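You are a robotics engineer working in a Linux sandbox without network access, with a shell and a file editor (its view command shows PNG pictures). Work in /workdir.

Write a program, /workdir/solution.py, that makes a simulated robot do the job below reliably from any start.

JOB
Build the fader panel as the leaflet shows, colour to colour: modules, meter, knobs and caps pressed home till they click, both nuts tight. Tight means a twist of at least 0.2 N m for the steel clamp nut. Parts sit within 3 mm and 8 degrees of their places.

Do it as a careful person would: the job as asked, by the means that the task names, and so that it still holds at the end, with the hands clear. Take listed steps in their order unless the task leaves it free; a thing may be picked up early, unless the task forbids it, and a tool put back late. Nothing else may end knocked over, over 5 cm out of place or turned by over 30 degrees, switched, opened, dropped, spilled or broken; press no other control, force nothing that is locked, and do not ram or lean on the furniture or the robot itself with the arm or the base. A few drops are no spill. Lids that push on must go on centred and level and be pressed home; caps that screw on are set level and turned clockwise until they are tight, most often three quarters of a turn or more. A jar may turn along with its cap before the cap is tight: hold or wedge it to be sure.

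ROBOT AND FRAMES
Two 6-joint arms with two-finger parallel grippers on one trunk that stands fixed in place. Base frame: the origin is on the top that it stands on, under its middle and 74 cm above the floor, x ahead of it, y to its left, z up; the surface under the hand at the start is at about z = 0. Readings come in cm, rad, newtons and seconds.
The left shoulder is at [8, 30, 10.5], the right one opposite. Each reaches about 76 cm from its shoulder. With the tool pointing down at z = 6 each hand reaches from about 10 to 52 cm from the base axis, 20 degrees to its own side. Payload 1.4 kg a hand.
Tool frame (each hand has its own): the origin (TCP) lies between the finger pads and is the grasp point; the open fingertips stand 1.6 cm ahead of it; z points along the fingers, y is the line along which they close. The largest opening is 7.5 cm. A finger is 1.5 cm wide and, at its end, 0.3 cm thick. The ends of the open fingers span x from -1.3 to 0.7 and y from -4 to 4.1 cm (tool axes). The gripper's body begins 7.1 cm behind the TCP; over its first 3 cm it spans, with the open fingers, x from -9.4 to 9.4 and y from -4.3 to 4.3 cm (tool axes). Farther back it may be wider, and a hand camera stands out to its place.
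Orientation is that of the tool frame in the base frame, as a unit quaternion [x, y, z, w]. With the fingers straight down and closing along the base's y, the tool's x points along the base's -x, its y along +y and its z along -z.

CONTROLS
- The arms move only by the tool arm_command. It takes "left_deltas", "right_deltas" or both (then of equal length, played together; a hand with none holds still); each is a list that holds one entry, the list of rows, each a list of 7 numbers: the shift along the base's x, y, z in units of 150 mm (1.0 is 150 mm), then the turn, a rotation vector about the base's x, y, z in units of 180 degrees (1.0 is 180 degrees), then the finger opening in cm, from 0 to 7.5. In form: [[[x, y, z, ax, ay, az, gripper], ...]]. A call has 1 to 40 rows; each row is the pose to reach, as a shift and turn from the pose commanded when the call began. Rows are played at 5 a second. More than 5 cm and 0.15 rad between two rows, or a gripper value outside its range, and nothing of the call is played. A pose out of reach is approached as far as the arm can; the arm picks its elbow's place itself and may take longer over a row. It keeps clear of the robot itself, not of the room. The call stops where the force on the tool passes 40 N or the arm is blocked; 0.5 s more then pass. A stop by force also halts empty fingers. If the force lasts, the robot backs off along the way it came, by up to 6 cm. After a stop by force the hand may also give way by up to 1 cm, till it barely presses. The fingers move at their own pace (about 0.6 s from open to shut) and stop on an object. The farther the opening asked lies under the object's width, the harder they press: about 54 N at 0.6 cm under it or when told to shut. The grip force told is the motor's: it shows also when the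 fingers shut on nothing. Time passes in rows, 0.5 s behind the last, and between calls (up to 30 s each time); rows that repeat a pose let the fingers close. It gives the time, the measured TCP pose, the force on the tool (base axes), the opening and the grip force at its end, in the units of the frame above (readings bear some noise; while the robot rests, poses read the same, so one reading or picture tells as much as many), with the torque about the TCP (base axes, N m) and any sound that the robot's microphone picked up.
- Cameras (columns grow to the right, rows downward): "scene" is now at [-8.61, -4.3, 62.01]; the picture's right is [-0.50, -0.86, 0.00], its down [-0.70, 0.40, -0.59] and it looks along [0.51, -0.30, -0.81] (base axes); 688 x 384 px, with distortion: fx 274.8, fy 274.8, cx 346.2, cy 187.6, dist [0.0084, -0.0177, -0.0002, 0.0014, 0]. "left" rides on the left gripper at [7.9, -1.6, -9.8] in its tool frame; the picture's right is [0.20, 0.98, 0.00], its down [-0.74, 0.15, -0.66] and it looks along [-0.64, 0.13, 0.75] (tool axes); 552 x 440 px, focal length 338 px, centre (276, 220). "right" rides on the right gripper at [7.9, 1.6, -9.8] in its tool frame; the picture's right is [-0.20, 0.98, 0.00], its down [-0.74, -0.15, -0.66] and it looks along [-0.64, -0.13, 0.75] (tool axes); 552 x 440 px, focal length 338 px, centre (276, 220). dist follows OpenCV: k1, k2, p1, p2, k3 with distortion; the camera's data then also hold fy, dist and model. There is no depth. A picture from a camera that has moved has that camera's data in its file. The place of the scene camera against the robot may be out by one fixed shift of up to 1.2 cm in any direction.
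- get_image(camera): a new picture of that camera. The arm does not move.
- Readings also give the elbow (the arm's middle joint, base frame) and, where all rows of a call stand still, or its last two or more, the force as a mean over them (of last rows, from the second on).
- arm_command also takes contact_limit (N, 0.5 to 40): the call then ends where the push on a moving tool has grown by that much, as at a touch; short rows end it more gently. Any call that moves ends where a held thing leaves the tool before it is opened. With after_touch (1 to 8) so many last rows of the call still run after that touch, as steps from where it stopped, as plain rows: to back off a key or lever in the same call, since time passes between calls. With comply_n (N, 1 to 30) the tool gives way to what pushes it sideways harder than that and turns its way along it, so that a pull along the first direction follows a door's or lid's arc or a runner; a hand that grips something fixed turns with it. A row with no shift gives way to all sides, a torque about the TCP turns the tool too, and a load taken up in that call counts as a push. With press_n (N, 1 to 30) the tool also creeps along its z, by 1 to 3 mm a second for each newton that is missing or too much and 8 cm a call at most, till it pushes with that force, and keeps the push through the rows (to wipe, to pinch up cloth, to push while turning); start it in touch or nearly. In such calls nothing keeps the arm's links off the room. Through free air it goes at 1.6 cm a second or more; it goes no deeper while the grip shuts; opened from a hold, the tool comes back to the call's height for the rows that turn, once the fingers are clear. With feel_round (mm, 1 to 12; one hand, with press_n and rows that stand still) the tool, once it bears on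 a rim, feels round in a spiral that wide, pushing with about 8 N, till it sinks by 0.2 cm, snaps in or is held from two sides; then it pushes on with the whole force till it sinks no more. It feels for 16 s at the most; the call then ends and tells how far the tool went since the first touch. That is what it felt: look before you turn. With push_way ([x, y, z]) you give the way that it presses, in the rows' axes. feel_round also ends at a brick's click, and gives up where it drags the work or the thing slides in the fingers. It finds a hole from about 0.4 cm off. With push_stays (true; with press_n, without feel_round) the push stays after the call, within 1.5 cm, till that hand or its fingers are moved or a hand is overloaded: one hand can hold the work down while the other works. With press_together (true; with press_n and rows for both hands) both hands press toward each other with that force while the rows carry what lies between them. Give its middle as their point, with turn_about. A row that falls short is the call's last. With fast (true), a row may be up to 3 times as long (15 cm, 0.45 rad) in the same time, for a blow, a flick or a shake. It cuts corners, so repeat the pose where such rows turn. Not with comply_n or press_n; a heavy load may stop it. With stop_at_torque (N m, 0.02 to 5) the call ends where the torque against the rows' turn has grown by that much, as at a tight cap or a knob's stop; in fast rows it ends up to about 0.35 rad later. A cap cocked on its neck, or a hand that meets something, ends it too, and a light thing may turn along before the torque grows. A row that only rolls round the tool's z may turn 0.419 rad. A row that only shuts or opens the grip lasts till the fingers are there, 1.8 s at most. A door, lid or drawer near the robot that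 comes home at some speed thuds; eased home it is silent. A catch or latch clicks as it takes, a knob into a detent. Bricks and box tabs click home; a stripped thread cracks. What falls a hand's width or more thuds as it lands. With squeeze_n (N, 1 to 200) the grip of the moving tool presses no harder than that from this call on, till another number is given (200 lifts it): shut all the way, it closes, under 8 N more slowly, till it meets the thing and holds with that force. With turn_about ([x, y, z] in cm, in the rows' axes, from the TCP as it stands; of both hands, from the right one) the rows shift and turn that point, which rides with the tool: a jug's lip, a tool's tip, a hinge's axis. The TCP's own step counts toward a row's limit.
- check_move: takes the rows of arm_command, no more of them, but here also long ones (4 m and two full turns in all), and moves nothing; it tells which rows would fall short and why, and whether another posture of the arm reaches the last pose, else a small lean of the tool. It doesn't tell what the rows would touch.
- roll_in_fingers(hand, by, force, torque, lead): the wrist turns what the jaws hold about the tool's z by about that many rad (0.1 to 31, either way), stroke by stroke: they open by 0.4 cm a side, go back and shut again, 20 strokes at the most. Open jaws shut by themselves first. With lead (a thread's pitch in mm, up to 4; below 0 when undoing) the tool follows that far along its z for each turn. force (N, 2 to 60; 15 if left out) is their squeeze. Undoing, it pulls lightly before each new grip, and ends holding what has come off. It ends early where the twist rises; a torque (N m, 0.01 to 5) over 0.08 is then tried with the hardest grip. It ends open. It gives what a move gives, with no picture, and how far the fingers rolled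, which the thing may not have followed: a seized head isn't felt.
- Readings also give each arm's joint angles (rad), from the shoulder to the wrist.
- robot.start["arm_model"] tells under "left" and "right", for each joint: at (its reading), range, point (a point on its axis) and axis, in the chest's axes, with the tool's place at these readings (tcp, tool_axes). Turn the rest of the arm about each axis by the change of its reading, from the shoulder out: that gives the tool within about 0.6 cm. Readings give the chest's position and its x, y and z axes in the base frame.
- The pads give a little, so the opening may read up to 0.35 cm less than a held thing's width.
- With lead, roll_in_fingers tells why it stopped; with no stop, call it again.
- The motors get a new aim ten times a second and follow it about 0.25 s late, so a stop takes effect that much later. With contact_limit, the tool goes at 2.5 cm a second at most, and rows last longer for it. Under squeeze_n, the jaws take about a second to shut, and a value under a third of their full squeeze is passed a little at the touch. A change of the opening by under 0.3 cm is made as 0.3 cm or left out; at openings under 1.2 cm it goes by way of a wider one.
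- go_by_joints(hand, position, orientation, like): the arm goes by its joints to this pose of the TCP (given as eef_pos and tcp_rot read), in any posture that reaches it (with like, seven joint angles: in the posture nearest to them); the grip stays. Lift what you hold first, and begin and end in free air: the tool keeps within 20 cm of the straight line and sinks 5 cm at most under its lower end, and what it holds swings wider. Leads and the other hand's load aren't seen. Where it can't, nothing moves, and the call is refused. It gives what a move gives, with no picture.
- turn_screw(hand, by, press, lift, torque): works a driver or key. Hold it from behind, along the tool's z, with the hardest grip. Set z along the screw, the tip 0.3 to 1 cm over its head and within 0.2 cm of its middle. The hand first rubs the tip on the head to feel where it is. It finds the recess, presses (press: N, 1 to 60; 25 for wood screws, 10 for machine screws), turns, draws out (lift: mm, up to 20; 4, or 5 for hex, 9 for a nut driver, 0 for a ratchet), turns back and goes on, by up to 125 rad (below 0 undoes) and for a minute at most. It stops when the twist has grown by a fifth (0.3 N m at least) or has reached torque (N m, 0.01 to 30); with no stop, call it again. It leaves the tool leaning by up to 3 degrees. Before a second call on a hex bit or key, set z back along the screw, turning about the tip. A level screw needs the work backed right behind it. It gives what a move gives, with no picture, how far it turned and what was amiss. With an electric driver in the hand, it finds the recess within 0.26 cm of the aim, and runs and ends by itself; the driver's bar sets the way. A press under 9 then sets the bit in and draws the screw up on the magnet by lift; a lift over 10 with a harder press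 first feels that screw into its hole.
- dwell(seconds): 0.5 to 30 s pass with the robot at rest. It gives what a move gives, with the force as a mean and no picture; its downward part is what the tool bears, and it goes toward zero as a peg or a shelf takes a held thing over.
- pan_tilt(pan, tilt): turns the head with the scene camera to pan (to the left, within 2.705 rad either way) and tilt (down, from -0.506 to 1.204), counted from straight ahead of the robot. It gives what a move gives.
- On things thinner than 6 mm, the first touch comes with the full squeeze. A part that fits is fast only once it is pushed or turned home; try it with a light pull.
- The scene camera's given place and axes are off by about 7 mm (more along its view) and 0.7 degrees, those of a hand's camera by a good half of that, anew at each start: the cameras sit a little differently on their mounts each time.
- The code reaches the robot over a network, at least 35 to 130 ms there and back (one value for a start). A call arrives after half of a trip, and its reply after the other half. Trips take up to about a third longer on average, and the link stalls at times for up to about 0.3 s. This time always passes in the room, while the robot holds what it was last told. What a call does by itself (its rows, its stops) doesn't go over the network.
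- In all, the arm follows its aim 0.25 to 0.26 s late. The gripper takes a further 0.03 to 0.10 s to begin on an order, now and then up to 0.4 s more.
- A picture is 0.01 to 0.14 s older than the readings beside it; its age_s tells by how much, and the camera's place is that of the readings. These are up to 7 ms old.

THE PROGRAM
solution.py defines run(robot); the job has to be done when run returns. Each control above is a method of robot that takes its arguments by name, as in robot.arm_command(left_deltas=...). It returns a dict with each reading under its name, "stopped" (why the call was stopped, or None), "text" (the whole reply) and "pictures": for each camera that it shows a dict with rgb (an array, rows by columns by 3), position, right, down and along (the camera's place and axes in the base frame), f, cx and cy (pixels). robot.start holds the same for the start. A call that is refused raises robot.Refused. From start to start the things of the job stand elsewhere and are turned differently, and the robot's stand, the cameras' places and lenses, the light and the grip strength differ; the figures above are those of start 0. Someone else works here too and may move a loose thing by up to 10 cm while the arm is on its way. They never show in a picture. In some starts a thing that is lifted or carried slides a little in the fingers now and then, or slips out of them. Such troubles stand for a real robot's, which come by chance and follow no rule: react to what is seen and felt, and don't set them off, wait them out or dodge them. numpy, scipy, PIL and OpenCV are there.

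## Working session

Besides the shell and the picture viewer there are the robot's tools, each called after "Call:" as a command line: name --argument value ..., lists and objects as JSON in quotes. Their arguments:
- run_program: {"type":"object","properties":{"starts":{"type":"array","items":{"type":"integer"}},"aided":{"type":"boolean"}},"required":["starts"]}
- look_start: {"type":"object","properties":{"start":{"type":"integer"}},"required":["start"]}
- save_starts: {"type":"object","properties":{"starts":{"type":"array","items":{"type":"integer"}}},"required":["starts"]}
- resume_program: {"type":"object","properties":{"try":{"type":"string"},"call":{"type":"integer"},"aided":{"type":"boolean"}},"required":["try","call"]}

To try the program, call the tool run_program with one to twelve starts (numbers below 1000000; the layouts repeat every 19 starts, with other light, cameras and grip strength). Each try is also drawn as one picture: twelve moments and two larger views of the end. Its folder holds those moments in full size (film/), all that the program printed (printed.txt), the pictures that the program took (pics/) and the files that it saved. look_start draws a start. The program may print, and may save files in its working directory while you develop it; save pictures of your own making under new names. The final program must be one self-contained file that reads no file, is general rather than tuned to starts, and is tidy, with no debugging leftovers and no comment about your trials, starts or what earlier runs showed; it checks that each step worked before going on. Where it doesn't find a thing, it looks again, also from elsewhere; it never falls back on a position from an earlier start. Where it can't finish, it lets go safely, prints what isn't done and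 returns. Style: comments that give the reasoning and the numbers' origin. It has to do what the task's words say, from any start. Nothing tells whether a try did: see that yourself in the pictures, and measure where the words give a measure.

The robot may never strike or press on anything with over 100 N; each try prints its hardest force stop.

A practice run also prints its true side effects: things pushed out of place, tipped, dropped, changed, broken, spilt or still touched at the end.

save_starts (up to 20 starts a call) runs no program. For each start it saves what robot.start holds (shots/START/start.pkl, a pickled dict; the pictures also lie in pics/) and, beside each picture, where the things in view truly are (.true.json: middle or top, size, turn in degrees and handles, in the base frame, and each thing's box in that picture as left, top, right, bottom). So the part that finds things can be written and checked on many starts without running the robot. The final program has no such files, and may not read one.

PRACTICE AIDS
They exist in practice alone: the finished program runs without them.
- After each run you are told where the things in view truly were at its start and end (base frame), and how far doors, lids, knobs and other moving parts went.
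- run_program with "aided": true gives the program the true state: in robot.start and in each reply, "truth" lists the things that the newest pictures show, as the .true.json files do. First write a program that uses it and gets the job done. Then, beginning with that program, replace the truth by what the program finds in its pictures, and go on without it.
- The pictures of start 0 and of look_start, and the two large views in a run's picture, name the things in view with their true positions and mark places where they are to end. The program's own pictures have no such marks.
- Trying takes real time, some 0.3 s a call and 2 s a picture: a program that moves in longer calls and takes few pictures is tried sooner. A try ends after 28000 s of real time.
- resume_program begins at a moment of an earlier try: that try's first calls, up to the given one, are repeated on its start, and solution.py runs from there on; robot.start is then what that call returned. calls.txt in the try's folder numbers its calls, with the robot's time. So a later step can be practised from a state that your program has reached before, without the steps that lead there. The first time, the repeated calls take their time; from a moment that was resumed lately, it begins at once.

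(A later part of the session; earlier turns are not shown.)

```bash
cd /workdir; cat src/e_space.py; cat src/g_grasp.py
```

```text
from d_arm import *

# ---------------------------------------------------------------------------
# What is in the hand's way, and ways round it.
# ---------------------------------------------------------------------------

BOARD = (-11.6, 20.4, -43.2, 37.2)  # the parts board: x and y bounds in the console's frame


def post_solid(x, y, radius, z0, z1):
    angle = np.arange(8) * np.pi / 4
    return Solid([(x + 1.04 * radius * np.cos(a), y + 1.04 * radius * np.sin(a), z) for a in angle for z in (z0, z1)])


def room_solids(console, base=np.eye(4)):
    """Table, board, leaflet, walls and cloth as the scene camera shows them round the console,
    the last three with a centimetre to spare; then the robot's own mast and feet."""
    lean = 28 * np.tan(20 * DEG)
    room = [box_solid((BOARD[0], BOARD[2], -5), (BOARD[1], BOARD[3], MAT)),
            Solid([(x, y, z) for y in (-26, 20) for x, z in ((22.0, 0), (40, 0), (22.0 + lean, 28), (40, 28))]),
            box_solid((42, -100, 0), (60, 100, 90)), box_solid((-60, 65, 0), (60, 90, 90)),
            box_solid((-12, -80, 0), (14, -49, 7))]
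    robot = [post_solid(0, 0, radius, 0, top) for radius, top in ((5.5, 6), (3.8, 11), (2.8, 70))]
    for y in (30, -30):
        robot += [box_solid((2.5, y - 10.2, 0), (9.8, y + 10.2, 0.5)), post_solid(6.2, y, 3.8, 0, 13)]
    table = box_solid((-100, -150, -9), (150, 150, 0))
    return [table] + [s.moved(console) for s in room] + [s.moved(base) for s in robot]


@functools.lru_cache(maxsize=32)
def hand_points(opening):
    """Points on the hand (tool frame), and how much room to leave round each."""
    fingers = []
    for z in (TIP, 1.0, 0.5, 0.0, -0.7, -1.4, -2.5, -3.7, -5.0, -6.5):
        far = max(-7.0, -0.54 - 0.86 * (TIP - z))
        thick = np.interp(z, (-5.1, -1.4, TIP), (2.4, 0.74, 0.28))
        for share in np.linspace(0, 1, min(6, int((0.73 - far) / 0.7) + 2)):
            x, out = 0.73 + share * (far - 0.73), thick + share * (0.28 - thick)
            fingers += [(x, side * (opening / 2 + y), z) for side in (1, -1) for y in (0, out)]
    # The body's size is given for its first 3 cm; the wrist behind it is off the tool's axis.
    body = [(x, y, -7.1) for x in np.linspace(-9.4, 9.4, 9) for y in np.linspace(-4.3, 4.3, 5)]
    body += [(x, y, -11.5) for x in np.linspace(-9.4, 9.4, 5) for y in (-4.3, 0, 4.3)]
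    body += [(x, y, z) for x in (-8.4, -4.4, -0.4) for y in (-4, 0, 4) for z in (-16, -21)]
    return np.array(fingers + body), np.r_[np.zeros(len(fingers)), np.full(len(body), 0.3)]


# The robot keeps its hands off its own body, going by its readings. These capsules (ends, radius)
# and spheres on the hand agree with check_move's answers to about 1 cm.
BODY = [((0, 0, 0), (0, 0, 8.6), 4.6), ((0, 0, 0), (0, 0, 70), 2.0)] + [
    capsule for y in (30, -30) for capsule in (((6, y, 0), (6, y, 9.2), 6.9), ((6, y - 7, 3.4), (6, y + 7, 3.4), 4.5))]
BODY_FROM, BODY_TO, BODY_RADIUS = (np.array(column, float) for column in zip(*BODY))


def guard_room(T, opening):
    """How far a hand whose pose reads T (or each of many) is from where the robot's guard stops it."""
    half = opening / 2
    spheres = np.array([(9, 0, -9.7, 0), (-4.4, 0, -17.9, 2.7)] + [(x, side * y, z, radius) for side in (1, -1)
                       for x, y, z, radius in ((1.1, half - 0.5, -0.2, 0.9), (-2.7, half - 1.8, -5.8, 4.4), (-8.4, 4.8, -7.7, 0.5))])
    offset = (spheres[:, :3] @ np.swapaxes(T[..., :3, :3], -1, -2) + T[..., None, :3, 3])[..., None, :] - BODY_FROM
    along = BODY_TO - BODY_FROM
    share = np.clip((offset * along).sum(-1) / (along * along).sum(-1), 0, 1)
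    return (np.linalg.norm(offset - share[..., None] * along, axis=-1) - BODY_RADIUS - spheres[:, 3:]).min(axis=(-1, -2))


class Obstacles:
    """Solids gathered for quick tests of many points."""

    def __init__(self, solids):
        self.solids = list(solids)
        self.low = np.array([s.corners.min(axis=0) for s in self.solids])
        self.high = np.array([s.corners.max(axis=0) for s in self.solids])

    def clearance(self, points, pad=0.0, most=3.0):
        """The least distance of the points from the solids, or most if it is more than that."""
        near = ((self.low < points.max(axis=0) + most) & (self.high > points.min(axis=0) - most)).all(axis=1)
        solids = [s for s, is_near in zip(self.solids, near) if is_near]
        if not solids:
            return most
        planes = np.concatenate([s.planes for s in solids])
        first = np.cumsum([0] + [len(s.planes) for s in solids[:-1]])
        distance = np.maximum.reduceat(planes[:, :3] @ points.T + planes[:, 3:], first)
        return min(most, float((distance - pad).min()))

    def room(self, arm, q, opening, load=np.zeros((0, 3))):
        """The clearance of hand, load (points in the tool's frame), elbow and forearm at these readings."""
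        points, pad = hand_points(round(opening, 1))
        read, _, joints = arm.chain.frames(q)
        joints = apply(arm.model.base, joints[2:4])
        forearm = joints[0] + np.linspace(0, 1, 4)[:, None] * (joints[1] - joints[0])
        return min(self.clearance(apply(arm.model.tool(q), np.r_[points, load]), np.r_[pad, np.zeros(len(load))]),
                   self.clearance(forearm, 4.5, 8.0), guard_room(read, opening) + 0.6)

    def admit(self, T, opening, margin):
        """Whether the hand fits in at T, also if it is off sideways by margin."""
        points, pad = hand_points(round(opening, 1))
        points = apply(T, points) + margin * np.array([EX, EY, -EX, -EY])[:, None]
        return self.clearance(points.reshape(-1, 3), np.tile(pad, 4), 0.5) > 0.1


def arm_solids(arm):
    """An arm as boxes, for the other one to keep away from and to know what it hides."""
    joints = arm.chain.frames(arm.q)[2]
    cube = np.array(list(itertools.product((-4, 4), repeat=3)))
    ends = [joints[1], joints[2], joints[3], apply(arm.tool, (-4.4, 0, -14))]
    links = [Solid(np.r_[a + cube, b + cube]) for a, b in zip(ends, ends[1:])]
    return links + [Solid(apply(arm.tool, hand_points(round(arm.opening, 1))[0])[::3])]


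def raised(arm, q, height):
    """Readings for the same pose that much higher; where the wrist or the reach ends, as near as may be."""
    T = shifted(arm.model.tool(q), height * EZ)
    inward = unit((arm.chain.foot - T[:3, 3]) * (1, 1, 0))
    for back in range(12):
        lifted = arm.model.readings(shifted(T, back * inward))
        if lifted is not None:
            return arm.chain.within(lifted, 0.05)
    return q


def plan_way(arm, goal, obstacles, load=np.zeros((0, 3))):
    """A path of readings to the goal (readings): up, across by the joints, and down.

    load holds points of a held thing in the tool's frame. None if no free way is found.
    """

    def room(q):
        return obstacles.room(arm, q, max(arm.opening, arm.grip), load)

    def free(a, b, margin):
        n = int(np.abs(b - a) @ (45, 35, 30, 22, 22, 14) / 2.5) + 1
        order = np.argsort(np.abs(np.arange(n + 1) - n / 2))
        return all(room(a + (b - a) * k / n) >= margin for k in order)

    def steps(q, height):
        return [raised(arm, q, h) for h in np.arange(1.5, height + 0.1, 1.5)]

    start, random = arm.here, np.random.default_rng(0)
    heights = sorted(itertools.product((0, 3, 6, 9, 12), repeat=2), key=sum)
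    for margin in (2.0, 1.0, 0.3):
        for up, down in heights:
            rise, fall = [start] + steps(start, up), ([goal] + steps(goal, down))[::-1]
            if min(room(rise[-1]), room(fall[0])) < margin:
                continue
            # A corner is given twice, so that the lagging arm doesn't cut it.
            ends = rise[2::2] + rise[-1:] * bool(up), fall[:1] * bool(down) + fall
            if free(rise[-1], fall[0], margin):
                return ends[0] + ends[1]
            for _ in range(30 if up == down >= 6 else 0):
                via = (rise[-1] + fall[0]) / 2 + random.normal(size=6) * (0.3, 0.3, 0.3, 0.2, 0.2, 0.6)
                via = arm.chain.within(via, 0.05)
                if free(rise[-1], via, margin) and free(via, fall[0], margin):
                    return ends[0] + [via] + ends[1]
    return None


DOWN = np.diag([-1.0, 1.0, -1.0])  # the tool's axes with the fingers down and the camera looking along +x


def tool_pose(position, yaw=0.0, tilt=0.0):
    """Fingers down, the camera looking towards yaw; a tilt swings the fingertips that way."""
    return pose(position, rotation(yaw * EZ) @ rotation(-tilt * EY) @ DOWN)


def turned(R, count):
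    """A rotation, turned about the vertical in count equal steps."""
    return Rotation.from_rotvec(np.outer(np.arange(count) * 2 * np.pi / count, EZ)).as_matrix() @ R
from f_find import *

# ---------------------------------------------------------------------------
# Which arm takes a part, how, and where it goes next.
# Costs are in rough units of risk: 1 is a noticeably worse grip or posture.
# ---------------------------------------------------------------------------

PITCHES = np.arange(-36, 37, 6) * DEG  # beyond this the gripper's body comes down on the table
RELEASE = 0.9  # how much wider than a part the fingers open to let go of it


class Move:
    """An arm takes a thing from the tool pose pick, coming along down with the fingers that far open."""

    def __init__(self, arm, pick, down, width, opening, cost):
        self.arm, self.pick, self.down, self.width, self.opening, self.cost = arm, pick, down, width, opening, cost
        self.direct = True


def strain(arm, poses, rise):
    """The cost of coming near the joints' ends at these poses or that far above them; infinite beyond reach."""
    leeway = np.minimum(*(arm.chain.leeway(arm.model.rough_readings(T)) for T in (poses, shifted(poses, rise * EZ))))
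    return np.where(leeway > 0.045, 6 * np.maximum(0.2 - leeway, 0), np.inf)


def cheapest(costs, most):
    """The indices of the lowest finite costs, in their order."""
    order = np.argsort(costs, axis=None)[:most]
    return zip(*np.unravel_index(order[np.isfinite(costs.flat[order])], costs.shape))


def righted(R):
    """The way that a part which is let go in this attitude falls: on the face that is lowest."""
    up = R[2]
    return R @ rotation(unit(np.cross(np.eye(3)[np.argmax(np.abs(up))] * np.sign(up), up))
                        * np.arccos(min(1.0, np.abs(up).max())))


class Picks:
    """The tool poses from which the fingers can take a thing as it lies."""

    def __init__(self, thing, obstacles):
        self.thing, self.obstacles = thing, obstacles
        self.fitting, self.possible, self.questions = {}, {}, 0
        self.own = None if thing.kind.small else Obstacles(thing.solids)
        kind, T = thing.kind, thing.pose
        corners = apply(T, kind.corners)
        pitch, aside, short = (v.ravel() for v in np.meshgrid(PITCHES, (0, 0.35, -0.35), (0, 0.3, 0.7)))
        poses, downs, widths, costs = [], [], [], []
        for point, axis, width in kind.grips:
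            middle, closing = apply(T, point), T[:3, :3] @ axis
            if abs(closing[2]) > (0.1 if kind.turns == 24 and axis[2] == 0 else 0.6):
                continue
            for y in (closing, -closing):
                down = unit(y * y[2] - EZ)
                z = np.outer(np.cos(pitch), down) + np.outer(np.sin(pitch), np.cross(y, down))
                R = np.stack([np.cross(y, z), np.broadcast_to(y, z.shape), z], axis=-1)
                # The fingertips' lower corner stays 0.25 cm above the thing's underside.
                depth = min(kind.bite, ((corners - middle) @ down).max() - 0.25) - short
                bite = (depth - np.maximum(*((x - aside) * -np.sin(pitch) for x in (0.73, -0.54)))) / np.cos(pitch)
                held_at = np.c_[aside, 0 * aside, TIP - bite]
                poses.append(pose(middle - (R @ held_at[..., None])[..., 0], R)[bite > -0.3])
                cost = (2 * np.abs(aside) + 2 * short + 3 * np.maximum(0.3 - bite, 0) + 3 * abs(y[2])
                        + 0.3 * (axis is not kind.grips[0][1] and kind.turns < 4) + 0.3 * abs(point[1]))
                costs.append(cost[bite > -0.3])
                downs += [down] * len(costs[-1])
                widths += [width] * len(costs[-1])
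        self.poses, self.costs = np.concatenate(poses or [np.zeros((0, 4, 4))]), np.concatenate(costs or [[]])
        self.downs, self.widths = downs, widths
        self.grabs = inverse(T) @ self.poses  # the tool in the thing's frame

    def cost_for(self, arm):
        # The last term makes a plan stay the same when it is made anew on the way.
        turn_to = 1 - (np.einsum("nij,ij->n", self.poses[:, :3, :3], arm.tool[:3, :3]) - 1) / 2
        room = guard_room(self.poses, 3.0)
        return (self.costs + strain(arm, self.poses, 2.0) + 0.25 * np.sqrt(np.abs(turn_to))
                + np.where(room > -2, 0.6 * np.maximum(2.5 - room, 0), np.inf))

    def fit(self, i):
        """(opening, added cost) with which the fingers get round the thing, or None."""
        if i not in self.fitting:
            T, self.fitting[i] = self.poses[i], None
            for spare, margin, cost in ((1.6, 0.4, 0), (1.1, 0.2, 0.4), (0.7, 0.05, 1.2)):
                opening = min(OPEN, self.widths[i] + spare)
                if self.obstacles.admit(T, opening, margin) and (not self.own or self.own.admit(T, opening, 0)):
                    self.fitting[i] = opening, cost
                    break
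        return self.fitting[i]

    def move(self, arm, i, cost):
        fit, q = self.fit(i), arm.reaches(self.poses[i], 0.03)
        if (arm, i) not in self.possible:
            self.possible[arm, i] = (fit and q is not None and self.obstacles.room(arm, q, fit[0]) > 0
                                     and self.allowed(arm, q, fit[0]))
        if self.possible[arm, i]:
            return Move(arm, self.poses[i], self.downs[i], self.widths[i], fit[0], cost + fit[1])
        return None

    def allowed(self, arm, q, opening):
        """Near the robot's body, only the robot can tell. The command leads the tool by some millimetres."""
        if guard_room(arm.chain.forward(q), opening) > 3:
            return True
        self.questions += 1
        above = raised(arm, q, 3)
        return self.questions < 80 and arm.may_go([above, q, q + np.sign(q - above) * arm.DRAG], opening)


class Planner:
    def __init__(self, bench, arms):
        self.bench, self.arms = bench, arms

    def obstacles(self, but=None):
        return Obstacles(self.bench.room + self.bench.solids(but))

    @staticmethod
    def home_costs(arm, kind, grabs, home):
        """For each grab (the tool in the part's frame) and each of the part's like turns: tool pose and cost."""
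        places = home @ kind.spins @ grabs[:, None]
        lean = np.arccos(np.clip(-grabs[:, 2, 2], -1, 1))
        cost = np.where(lean < 27 * DEG, (lean / (14 * DEG)) ** 2, np.inf)
        cost = np.repeat(cost[:, None], kind.turns, axis=1)
        some = np.isfinite(cost[:, 0])
        cost[some] += strain(arm, places[some], kind.brim - kind.seat + 0.6)
        return places, cost

    def way_home(self, arm, home):
        """The pose at home in which the held thing is best put in, or None."""
        thing = arm.load.thing
        places, costs = self.home_costs(arm, thing.kind, inverse(arm.load.hold)[None], home)
        obstacles = self.obstacles()
        for _, k in cheapest(costs, 24):
            if obstacles.admit(shifted(places[0, k], 0.15 * EZ), arm.opening + RELEASE, 0.1):
                return home @ thing.kind.spins[k]
        return None

    def direct(self, picks, home):
        """The best move that takes a thing straight home, or None."""
        kind, best = picks.thing.kind, None
        for arm in self.arms:
            first = picks.cost_for(arm)
            some = np.flatnonzero(np.isfinite(first))
            places, costs = self.home_costs(arm, kind, picks.grabs[some], home)
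            costs += first[some, None]
            for i, k in cheapest(costs, 600):
                if best and costs[i, k] >= best.cost:
                    break
                move = picks.fit(some[i]) and picks.move(arm, some[i], costs[i, k])
                if (move and (not best or move.cost < best.cost)
                        and picks.obstacles.admit(places[i, k], move.width + RELEASE, 0.15)):
                    best = move
        return best

    @staticmethod
    def set_down_costs(kind, grabs):
        """For each grab and each pitch of the tool: the cost of letting go of the part like that."""
        ups = np.array([tool_pose(np.zeros(3), 0, pitch)[2, :3] for pitch in PITCHES])
        tilt = np.arccos(np.clip(grabs[:, 2, :3] @ ups.T, -1, 1))
        # Up to 33 degrees a part falls upright; with more it is only a step on the way.
        askew = np.abs(tilt - np.pi / 2 * np.rint(tilt / (np.pi / 2)))
        return (np.where(askew < 33 * DEG, (askew / (18 * DEG)) ** 2, np.inf) + (PITCHES / (30 * DEG)) ** 2
                + 8 * np.rint(tilt / (np.pi / 2)))

    def spots(self, thing, home, obstacles):
        """Free places on board and table, and the cost of each: they should be handy for the arm nearest home."""
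        points = apply(self.bench.console, self.bench.GRID[self.bench.GRID[:, 0] > -22])
        points[:, 2] = self.bench.ground(points)
        level = np.ptp(self.bench.ground(points[:, None] + 2.5 * self.bench.AROUND), axis=1) == 0
        room = np.min([solid.clearance(points + 0.4 * EZ) for solid in obstacles.solids[2:]], axis=0)
        radius = min((np.linalg.norm((points - arm.chain.foot)[:, :2], axis=1) for arm in self.arms),
                     key=lambda r: r[np.argmin(np.linalg.norm(points - home[:3, 3], axis=1))])
        cost = (0.1 * np.maximum(np.abs(radius - 31) - 5, 0) + 0.4 * np.maximum(6 - room, 0)
                + 0.01 * np.linalg.norm(points - thing.middle, axis=1))
        free = level & (room > 3.5)
        return points[free], cost[free]

    def set_down(self, arm, thing, grab, width, home):
        """(cost, tool pose) for laying a held thing down where it can be taken better; None if there is no place."""
        kind, obstacles = thing.kind, self.obstacles(thing)
        spots, spot_costs = self.spots(thing, home, obstacles)
        pitch_costs = self.set_down_costs(kind, grab[None])[0]
        tools, costs = [], []
        for j, in cheapest(pitch_costs, 3):
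            R = turned(tool_pose(np.zeros(3), 0, PITCHES[j])[:3, :3], 18)
            middle = R @ apply(inverse(grab), kind.middle)
            middle[:, 2] = (apply(inverse(grab), kind.corners) @ R[0, 2]).min()
            tools.append(pose(spots[:, None] - middle, R))
            costs.append(pitch_costs[j] + spot_costs[:, None] + strain(arm, tools[-1], 2.0)
                         + np.where(guard_room(tools[-1], 4.0) > 3, 0, np.inf))
        if not costs:
            return None
        # A little chance keeps the candidates from being all alike.
        tools, costs = np.array(tools), np.array(costs)
        others, found, trials = Obstacles(obstacles.solids[2:]), [], 0
        for index in cheapest(costs + np.random.default_rng(0).random(costs.shape), 1500):
            T = tools[index] @ inverse(grab)
            points = apply(T, kind.points)
            if (np.ptp(self.bench.ground(points)) > 0 or others.clearance(points) < 1.2
                    or not obstacles.admit(shifted(tools[index], 0.1 * EZ), width + RELEASE, 0.5)):
                continue
            R = righted(T[:3, :3])
            lying = Thing(kind, thing.colour, pose(apply(T, kind.middle) - R @ kind.middle, R))
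            lying.level = spots[index[1], 2]
            lying.pose = shifted(lying.pose, (lying.level - apply(lying.pose, kind.corners)[:, 2].min()) * EZ)
            onward = self.direct(Picks(lying, obstacles), home) if lying.upright else None
            found.append((costs[index] + (onward.cost if onward else 8 + spot_costs[index[1]]), tools[index]))
            trials += 4 if onward or not lying.upright else 1
            if trials >= 24:
                break
        return min(found, key=lambda f: f[0], default=None)

    def plan(self, thing, home):
        """The best move with a thing: straight home, or else to a place from where it gets there."""
        picks = Picks(thing, self.obstacles(thing))
        best = self.direct(picks, home)
        for arm in self.arms:
            later = self.set_down_costs(thing.kind, picks.grabs).min(axis=1, initial=np.inf)
            first, tried = picks.cost_for(arm) + 3.5, []  # a second handling has its own risk
            for i, in cheapest(first + later, 400):
                if len(tried) == 3 or best and first[i] + later[i] >= best.cost:
                    break
                if any(np.abs(picks.poses[i, :3, :3] - R).max() < 0.08 for R in tried):
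                    continue
                move = picks.fit(i) and picks.move(arm, i, first[i])
                if move:
                    tried.append(move.pick[:3, :3])
                    rest = self.set_down(arm, thing, picks.grabs[i], move.width, home)
                    move.cost, move.direct = move.cost + (rest[0] if rest else np.inf), False
                    if rest and (not best or move.cost < best.cost):
                        best = move
        return best
```

```bash
cd /workdir; cat src/f_find.py
```

```text
from e_space import *

# ---------------------------------------------------------------------------
# Finding the parts in pictures.
# ---------------------------------------------------------------------------

# Hue as (log R/G, log B/G) less that of the grey table, measured on the parts.
HUES = {"red": (0.93, -0.05), "yellow": (0.21, -1.09), "green": (-0.61, -0.43), "blue": (-0.39, 0.55)}
BOARD_HUE = np.array([-0.17, 0.22])
# The share of each hue that other things have too: the board's wooden edge and its blue top.
DULL = {"red": 0.15, "yellow": 0.3, "green": 0.1, "blue": 0.4}
BLOCKS = 1.8  # the bar is laid out on two little blocks
LEVELS = (0.0, MAT, BLOCKS, DECK, PANEL)  # on which things come to lie


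class Thing:
    """A part and where it is. doubt (about 0 to 1) tells how badly pictures and model agreed."""

    def __init__(self, kind, colour, T, flat=True):
        self.kind, self.colour, self.pose, self.flat = kind, colour, T, flat
        self.level = min(LEVELS, key=lambda z: abs(z - apply(T, kind.corners)[:, 2].min()))
        self.shape = kind.shapes[colour]
        self.doubt, self.seated = 0.0, False
        self.views = []

    def __str__(self):
        return f"{self.colour} {self.kind.name}" if self.colour else self.kind.name

    @property
    def middle(self):
        return apply(self.pose, self.kind.middle)

    @property
    def solids(self):
        return [solid.moved(self.pose) for solid in self.shape.solids]

    def copy(self):
        other = Thing(self.kind, self.colour, self.pose, self.flat)
        other.level = self.level
        return other

    def rested(self):
        """The pose without the little tilt and lift that a fit leaves."""
        up, T = self.pose[2, :3], self.pose
        if self.flat and (self.kind.small or self.upright):
            exact = np.eye(3)[np.argmax(np.abs(up))] * np.sign(up)
            if self.kind.turns == 24 and abs(up[2]) < 0.7:
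                exact = unit(up * (1, 1, 0))
            R = T[:3, :3] @ rotation(np.cross(exact, up))
            T = pose(self.middle - R @ self.kind.middle, R)
        lift = apply(T, self.kind.corners)[:, 2].min() - self.level
        return shifted(T, -lift * EZ) if self.kind.small or abs(lift) < 0.35 else T

    @property
    def upright(self):
        return self.pose[2, 2] > 0.9

    @property
    def sure(self):
        """Which way a lying cap points shows only when it is seen from two sides."""
        if self.kind not in CAPS or self.upright and self.flat and self.doubt < 0.25:
            return True
        sights = [view.camera[:3, 3] - self.middle for view in self.views]
        sights = [sight for sight in sights if np.linalg.norm(sight) < 28]
        return any(angle_between(a, b) > 0.7 for a in sights for b in sights)


def chroma(rgb):
    logs = np.log(rgb + 4)
    return logs[..., ::2] - logs[..., 1:2]


def tint(picture, colour, window=np.s_[:, :]):
    """For each pixel, from 0 for the background to 1 for the colour of a part."""
    hue = np.array(HUES[colour], np.float32)
    c = (chroma(picture.soft[window]) - picture.cast.astype(np.float32)) / (hue @ hue)
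    along, across = c @ hue, np.abs(c @ (hue[::-1] * np.float32((1, -1))))
    return np.clip((np.minimum(along, 3 * (along - 2 * across)) - DULL[colour]) / (0.85 - DULL[colour]), 0, 1)


def blobs(mask, least, most=np.inf):
    """(centre, area, outline) in pixels of the mask's patches, their holes filled."""
    found = []
    for contour in cv2.findContours(mask.astype(np.uint8), cv2.RETR_CCOMP, cv2.CHAIN_APPROX_SIMPLE)[0]:
        area = -cv2.contourArea(contour, oriented=True)
        if area >= 0 and least <= area + 2 * np.sqrt(area) + 1 <= most:
            hull = cv2.convexHull(contour)
            m = cv2.moments(hull)
            centre = np.array([m["m10"], m["m01"]]) / m["m00"] if m["m00"] else hull[:, 0].mean(axis=0)
            found.append((centre, area + 2 * np.sqrt(area) + 1, hull[:, 0].astype(float)))
    return found


def spots(picture, sign, least, most):
    """Middles of compact patches of least to most cm2, lighter (sign 1) or darker than all round them."""
    grey, found = picture.soft.mean(axis=2), []
    for level in np.geomspace(max(8, grey.min()), grey.max(), 18)[1:-1]:
        for centre, area, hull in blobs(sign * grey > sign * level, 3 + 25 * least, 1000 * most):
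            size = area * (np.linalg.norm(picture.on_level(centre, 2) - picture.camera[:3, 3]) / picture.focal[0]) ** 2
            if least < size < most and np.ptp(hull, axis=0).max() < 2.2 * np.sqrt(area):
                found.append(centre)
    # A true spot stands out at more than one level.
    kept = []
    for centre in found:
        near = [c for c in found if np.abs(c - centre).max() < 3]
        if len(near) > 1 and not any(np.abs(c - centre).max() < 4 for c in kept):
            kept.append(np.mean(near, axis=0))
    return kept


def agreement(picture, shape, poses):
    """A quick, rough measure of how well each of many poses puts the shape on edges."""
    some = np.flatnonzero(shape.face1.any(axis=1))
    some = some[np.unique(np.linspace(0, len(some) - 1, 150).astype(int))]
    T = inverse(picture.camera) @ poses
    R = T[:, :3, :3].transpose(0, 2, 1)
    point = shape.point[some] @ R + T[:, None, :3, 3]
    seen = np.minimum((shape.face1[some] @ R * point).sum(2), (shape.face2[some] @ R * point).sum(2)) < 0
    uv = picture.project(point)
    u, v = np.moveaxis(unit(picture.project(point + 0.01 * shape.along[some] @ R) - uv), 2, 0)
    cos, sin = np.moveaxis(picture.sample(uv, picture.edge_field), 2, 0)
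    weight = seen * picture.inside(uv) * shape.weight[some]
    return (weight * (cos * (v * v - u * u) - sin * 2 * u * v - 0.2)).sum(1)


def misfit(picture, thing, T):
    """The area (cm2) in which the picture's colour belies that the thing is at T."""
    centre = apply(T, thing.kind.mark)
    scale = apply(inverse(picture.camera), centre)[2] / picture.focal[0]
    low = np.maximum(picture.pixel(centre) - 1.9 / scale, 0).astype(int)
    high = np.maximum(picture.pixel(centre) + 1.9 / scale, low + 2).astype(int)
    window = np.s_[low[1]:high[1], low[0]:high[0]]
    seen, light = tint(picture, thing.colour, window), picture.soft[window].max(axis=2)
    if seen.size == 0 or seen.max() < 0.5:
        return 3.0
    eye = apply(inverse(T), picture.camera[:3, 3])[2]
    coats = sorted(thing.shape.paint, key=lambda coat: -abs(coat[0][:, 2].mean() - eye))
    canvas = np.zeros((3 * seen.shape[0], 3 * seen.shape[1]), np.uint8)
    for corners, coat in coats:
        hull = cv2.convexHull(np.rint((picture.pixel(apply(T, corners)) - low) * 48 + 16).astype(np.int32))
        cv2.fillConvexPoly(canvas, hull, 255 * (coat == thing.colour), cv2.LINE_8, 4)
    drawn = cv2.GaussianBlur(cv2.resize(canvas, seen.shape[::-1], interpolation=cv2.INTER_AREA) / 255, (0, 0), 1.1)
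    # A face in shadow may lose its colour, and blur spreads the white of a mark.
    lit = np.clip(light / np.percentile(light[seen >= 0.5], 85), 0.3, 1) ** 2
    wrong = np.maximum(seen - drawn - 0.3, 0) + lit * np.maximum(drawn - cv2.dilate(seen, None) - 0.2, 0)
    return float(wrong.sum() * scale ** 2 / 0.7)


def patches(picture, colour, known=()):
    """Blobs of a colour, less those of the known (corners, colour) pairs."""
    mask = (tint(picture, colour) > 0.5).astype(np.uint8)
    margin = 0.35 * np.array(list(itertools.product((-1, 1), repeat=3)))
    for corners, coat in known:
        local = apply(inverse(picture.camera), (corners[:, None] + margin).reshape(-1, 3))
        if coat == colour and local[:, 2].min() > 2:
            cv2.fillConvexPoly(mask, cv2.convexHull(picture.project(local).astype(np.int32)), 0)
    # The white line across a fader cap must not cut its blob in two.
    size = 2 * int(0.17 * picture.focal[0] / picture.camera[2, 3]) + 5
    mask = cv2.morphologyEx(cv2.morphologyEx(mask, cv2.MORPH_OPEN, np.ones((2, 2))), cv2.MORPH_CLOSE,
                            cv2.getStructuringElement(cv2.MORPH_ELLIPSE, (size, size)))
    return blobs(mask, 15)


def find_console(picture):
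    """The console's pose from a picture of the scene camera, or None. Any blob may be one of its colour tabs."""
    picture.cast = np.median(chroma(picture.soft[picture.height // 3::4, ::4]), axis=(0, 1))
    turns, guesses = turned(np.eye(3), 120), []
    for colour in COLOURS:
        for centre, _, _ in blobs(tint(picture, colour) > 0.4, 12, 400):
            poses = pose(picture.on_level(centre, DECK) - turns @ (-9.4, BAY_Y[colour], DECK), turns)
            score = agreement(picture, CONSOLE, poses)
            guesses.append((score.max(), poses[np.argmax(score)]))
    back, fits = inverse(picture.camera), []
    for _, T in sorted(guesses, key=lambda guess: -guess[0])[:6]:
        fits.append(Fit(picture, CONSOLE, back @ T, spread(back @ T, 0.7, np.array([0.7, 0.7, 2.5]) * DEG)))
    best = max(fits, key=lambda fit: fit.support * (fit.count > 100), default=None)
    if best is None or best.support < 0.4:
        return None
    T = picture.camera @ best.T
    return flat_pose(*picture.on_level(picture.pixel(apply(T, DECK * EZ)), DECK)[:2], 0, yaw_of(T))


class Bench:
    """The table with all that is known to be on it."""

    GRID = np.array([(x, y, 0) for x in np.arange(-33, 24, 2.5) for y in np.arange(-50, 52, 2.5)], float)
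    AROUND = np.array([(0, 0, 0), EX, EY, -EX, -EY])
    TUMBLED = Rotation.random(700, random_state=0).as_matrix()

    def __init__(self, console):
        self.console, self.room = console, room_solids(console)
        self.frame = CONSOLE.moved(console)
        self.things, self.leads, self.casts = [], [], {}
        self.built = CONSOLE  # with the parts that are home, in the console's frame
        self.blocks, self.last_seen = [], {}
        cells = apply(console, self.GRID)
        cells[:, 2] = self.ground(cells) + 1
        self.cells = cells[np.all([s.clearance(cells) > 0.5 for s in self.room[2:] + self.frame.solids], axis=0)]

    def solids(self, but=None):
        return self.frame.solids + self.blocks + [s for t in self.things if t is not but for s in t.solids]

    def seat(self, thing, T):
        """Notes that a thing is home, or with None that it isn't after all."""
        self.things = [t for t in self.things if t is not thing] + [thing] * (T is not None)
        thing.pose, thing.seated, thing.views = T, T is not None, []
        back = inverse(self.console)
        self.built = Shape.joined([CONSOLE] + [t.shape.moved(back @ t.pose) for t in self.things if t.seated])

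    def ground(self, points):
        """The height of table or board under points."""
        x, y, _ = np.moveaxis(apply(inverse(self.console), points), -1, 0)
        return MAT * ((x > BOARD[0]) & (x < BOARD[1]) & (y > BOARD[2]) & (y < BOARD[3]))

    def levels(self, picture, pixel, height):
        """The surfaces on which a thing may lie if this pixel shows a point that far above it."""
        found = [z for z in (0.0, MAT) if z in self.ground(picture.on_level(pixel, z + height) + 0.8 * self.AROUND)]
        for z in (DECK, PANEL):
            x, y, _ = apply(inverse(self.console), picture.on_level(pixel, z + height))
            if abs(x) < 10.5 and abs(y + 3) < 14.5:
                found.append(z)
        return found

    def balance(self, picture):
        """Takes the picture's colour cast from the bare table and board."""
        points = apply(self.console, self.GRID)
        points[:, 2] = self.ground(points)
        points = points[picture.shows(points + 0.3 * EZ, self.room[2:] + self.solids())]
        if len(points) > 12:
            hues = chroma(picture.sample(picture.pixel(points)[None])[0])
            self.casts[picture.name] = np.median(hues - np.outer(points[:, 2] / MAT, BOARD_HUE), axis=0)
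        picture.cast = self.casts.get(picture.name, np.zeros(2))

    def screens(self, picture, but=None):
        """The known solids, in the camera's frame."""
        back = inverse(picture.camera)
        return [solid.moved(back) for solid in self.room[1:2] + self.solids(but)]

    def judge(self, picture, thing, screens, shift=0.3, twist=8 * DEG):
        """Fits a thing to a picture, which sets its pose and doubt; False if too little of it is in view."""
        back, sight = inverse(picture.camera), thing.middle - picture.camera[:3, 3]
        distance, tilt = np.linalg.norm(sight), (0.5 if thing.flat else 12) * DEG
        height = max(0.12 if thing.flat else 0.2, 0.006 * distance)
        covariance = spread(back @ pose(thing.middle), (shift, shift, height), (tilt, tilt, twist))
        fit = Fit(picture, thing.shape, back @ thing.rested(), covariance, screens)
        if fit.count < max(15, 0.35 * len(Edges(picture, thing.shape, fit.T, anywhere=True))):
            return False
        thing.pose, thing.fit = thing.kind.plain(picture.camera @ fit.T), fit
        # Of two that fit alike, the more usual way of lying is to win.
        rarity = 0.2 if not thing.flat else 0 if thing.upright else 0.06 if thing.pose[2, 2] > -0.5 else 0.18
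        thing.doubt = 1 - fit.support + 0.01 * fit.strain ** 2 + rarity
        if thing.kind in CAPS:
            thing.doubt += misfit(picture, thing, thing.pose) - 0.4 * (1 - fit.support)
        if distance > 22:
            # From afar, the level that it lies on tells more about its distance than its size does.
            sunk = thing.pose[2, 3] - thing.rested()[2, 3]
            thing.pose = shifted(thing.pose, -sight * sunk / min(sight[2], -0.3 * distance))
        if thing.kind.small and thing.level <= MAT:
            thing.doubt += min(0.3, 0.5 * self.absurdity(thing))
        return True

    def absurdity(self, thing):
        """By how much (cm), beyond the usual error, a small part is in the board or lacks its support."""
        board = self.room[1]
        if thing.level == MAT:
            beyond = board.clearance(thing.middle * (1, 1, 0))
            return max(0.0, beyond - 0.2) + 0.3 * (not thing.flat)
        gap_ = board.clearance(apply(thing.pose, thing.shape.point)).min()
        return max(0.0, -gap_ - 0.2) + max(0.0, gap_ - 0.4) * (not thing.flat)

    def identify(self, picture, pixel, kinds, colour, screens):
        """Things, the likeliest first, whose mark the pixel may show: upright, lying or leaning."""
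        found = []
        for stage, enough in enumerate((0.22, 0.3, 0)):
            for kind in kinds:
                steps = 48 if kind.small else 180
                groups = ([turned(np.eye(3), 1 if kind.turns == 24 else steps)],
                          [turned(R, steps) for R in kind.rests[1:]], [self.TUMBLED] * kind.small)[stage]
                for turns in groups:
                    for T in self.guesses(picture, pixel, kind, colour, turns, 1 + (stage > 0)):
                        thing = Thing(kind, colour, T, flat=stage < 2)
                        if self.judge(picture, thing, screens, 0.2, (5 if kind.small else 2) * DEG):
                            found.append(thing)
            found.sort(key=lambda t: t.doubt)
            if found and found[0].doubt < enough:
                break
        return found

    def guesses(self, picture, pixel, kind, colour, turns, count):
        """The best few poses with one of these rotations, on each surface that may be meant."""
        heights = -((kind.corners - kind.mark) @ turns[:, 2].T).min(axis=0)
        # A blob's middle is not quite the mark.
        jitter = np.r_[[(0, 0, 0)], 0.3 * turned(np.eye(3), 6)[:, 0]][:7 if len(turns) < 100 else 1]
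        for level in [BLOCKS] * (kind is BAR) + self.levels(picture, pixel, heights.mean()):
            origins = picture.on_level(pixel, level + heights) - turns @ kind.mark
            poses = pose(origins + jitter[:, None], turns).reshape(-1, 4, 4)
            score = agreement(picture, kind.shapes[colour], poses)
            for _ in range(count):
                if score.max() > -np.inf:
                    best = poses[np.argmax(score)]
                    score[poses[:, :3, 2] @ best[:3, 2] > 0.8] = -np.inf
                    yield best

    # -- Keeping track --------------------------------------------------------

    def all_of(self, kind, colour=None):
        return sorted((t for t in self.things if t.kind is kind and t.colour == colour), key=lambda t: t.doubt)

    def forget(self, thing):
        self.things.remove(thing)
        self.last_seen[thing.kind, thing.colour] = thing.middle

    def loose(self):
        return [thing for thing in self.things if not thing.seated]

    def clear_view(self, picture, points, but=None, far=48):
        """Whether points on the table are near and in plain sight."""
        return (np.linalg.norm(points[0] - picture.camera[:3, 3]) < far
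                and picture.shows(points, self.room[1:] + self.solids(but)).all())

    def notice(self, picture):
        """Brings what is known up to date with a picture."""
        self.balance(picture)
        self.leads = [lead for lead in self.leads if not self.clear_view(picture, lead[0] + 1.5 * self.AROUND, far=25)]
        for thing in [t for t in self.things if not t.seated and t.kind not in CAPS]:
            self.check(picture, thing)
        for colour in COLOURS:
            if not self.all_of(MODULE, colour):
                self.seek(picture, [centre for centre, _, _ in patches(picture, colour, self.frame.paint)], MODULE, colour)
        if not self.all_of(METER):
            self.seek(picture, spots(picture, 1, 8, 35), METER)
        enough = self.all_of(BAR) and sum(nut.doubt < 0.25 for nut in self.all_of(NUT)) >= 2
        dots = [] if enough else spots(picture, -1, 0.08, 0.6)
        if not self.all_of(BAR):
            self.seek(picture, dots, BAR)
        for colour in COLOURS:
            self.notice_caps(picture, colour)
        self.seek(picture, dots, NUT)
        # Two things can't be in one place. A cap's colour is better proof than a nut's edges.
        kept = []
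        for thing in sorted(self.things, key=lambda t: (t.kind.small, t.kind is NUT, picture not in t.views, t.doubt)):
            if thing.seated or not any(np.linalg.norm(thing.middle - t.middle) < (1.9 if thing.kind is NUT else 1.15)
                                       or min(s.clearance(thing.middle) for s in t.solids) < 0 for t in kept):
                kept.append(thing)
        self.things = kept

    def check(self, picture, thing):
        """Follows a known thing, or forgets it if the picture shows that it is gone."""
        core = apply(thing.pose, (thing.kind.middle + thing.kind.mark) / 2)
        if np.linalg.norm(core - picture.camera[:3, 3]) > 42 or not picture.inside(picture.pixel(core), -60):
            return
        trial = thing.copy()
        if self.judge(picture, trial, self.screens(picture, thing), 0.35, (8 if thing.kind.small else 1.5) * DEG):
            if trial.doubt < 0.4:
                thing.pose, thing.doubt, thing.fit = trial.pose, trial.doubt, trial.fit
                thing.views = [picture]
            elif (thing.kind.small or trial.doubt > thing.kind.limit + 0.1) and self.clear_view(picture, core[None] + EZ, thing):
                self.forget(thing)

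    def seek(self, picture, pixels, kind, colour=None):
        """Adds the things of a kind whose mark is at one of the pixels."""
        for pixel in pixels:
            point = picture.on_level(pixel, kind.mark[2])
            if not self.clear_view(picture, point[None] + 0.3 * EZ):
                continue
            found = self.identify(picture, pixel, [kind], colour, self.screens(picture))
            if not found or found[0].doubt > kind.limit + 0.1:
                continue
            thing = found[0]
            near = np.linalg.norm(point - picture.camera[:3, 3]) < 25
            if thing.doubt > (kind.limit - 0.07 if near else 0.33):
                self.leads += [(thing.middle, colour or kind)] * (not near)
                continue
            thing.views = [picture]
            self.things.append(thing)
            if kind is not NUT:
                # Its markings may have been taken for small parts before.
                self.things = [t for t in self.things if t.seated or not t.kind.small or not t.views
                               or t.views[0].shows(t.middle[None], thing.solids)[0]]
                return

    def notice_caps(self, picture, colour):
        known = self.frame.paint + [(apply(t.pose, corners), coat) for t in self.things
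                                    if t.seated or t.kind is MODULE for corners, coat in t.shape.paint]
        loose = [t for t in self.things if t.kind in CAPS and t.colour == colour and not t.seated]
        for centre, area, outline in patches(picture, colour, known):
            point = picture.on_level(centre, 1.5)
            scale = apply(inverse(picture.camera), point)[2] / picture.focal[0]
            old = next((t for t in loose if np.linalg.norm(picture.pixel(t.middle) - centre) * scale < 1.3), None)
            if old:
                loose.remove(old)
            if not 0.3 < area * scale ** 2 < 16 or not picture.shows(point[None], self.room[2:], 0.3)[0]:
                continue
            rim = picture.on_level(outline + 3 * unit(outline - centre), 2.5)
            whole = picture.shows(rim, self.room[2:]).all() and scale * picture.focal[0] < 45
            if not (whole and self.weigh(picture, centre, colour, old)) and not old and scale * picture.focal[0] < 60:
                self.leads.append((point, colour))
        for thing in loose:
            if self.clear_view(picture, thing.middle + 0.7 * EZ + 0.8 * self.AROUND, thing, 40):
                self.forget(thing)

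    def weigh(self, picture, pixel, colour, old):
        """Decides what cap a blob is, by this picture and the earlier ones of it."""
        screens = self.screens(picture, old)
        found, views = [], [picture]
        if old:
            trial = old.copy()
            if self.judge(picture, trial, screens, 0.35):
                found = [trial]
                views += old.views[:2] if np.linalg.norm(trial.middle - old.middle) < 0.9 else []
        if not (found and old.sure and found[0].doubt < 0.25):
            found = sorted(found + self.identify(picture, pixel, CAPS, colour, screens), key=lambda t: t.doubt)[:5]
            for thing in found:
                doubts, weights = [thing.doubt], [np.linalg.norm(thing.middle - picture.camera[:3, 3]) ** -2]
                for view in views[1:]:
                    trial = thing.copy()
                    doubts.append(min(0.8, trial.doubt) if self.judge(view, trial, self.screens(view, old)) else 0.5)
                    weights.append(np.linalg.norm(thing.middle - view.camera[:3, 3]) ** -2)
                thing.doubt = np.average(doubts, weights=weights)
        best = min(found, key=lambda t: t.doubt, default=None)
        if best is None or best.doubt > best.kind.limit:
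            return False
        if old:
            old.__dict__.update(best.__dict__)
        else:
            self.things.append(best)
        (old or best).views = views
        return True
```

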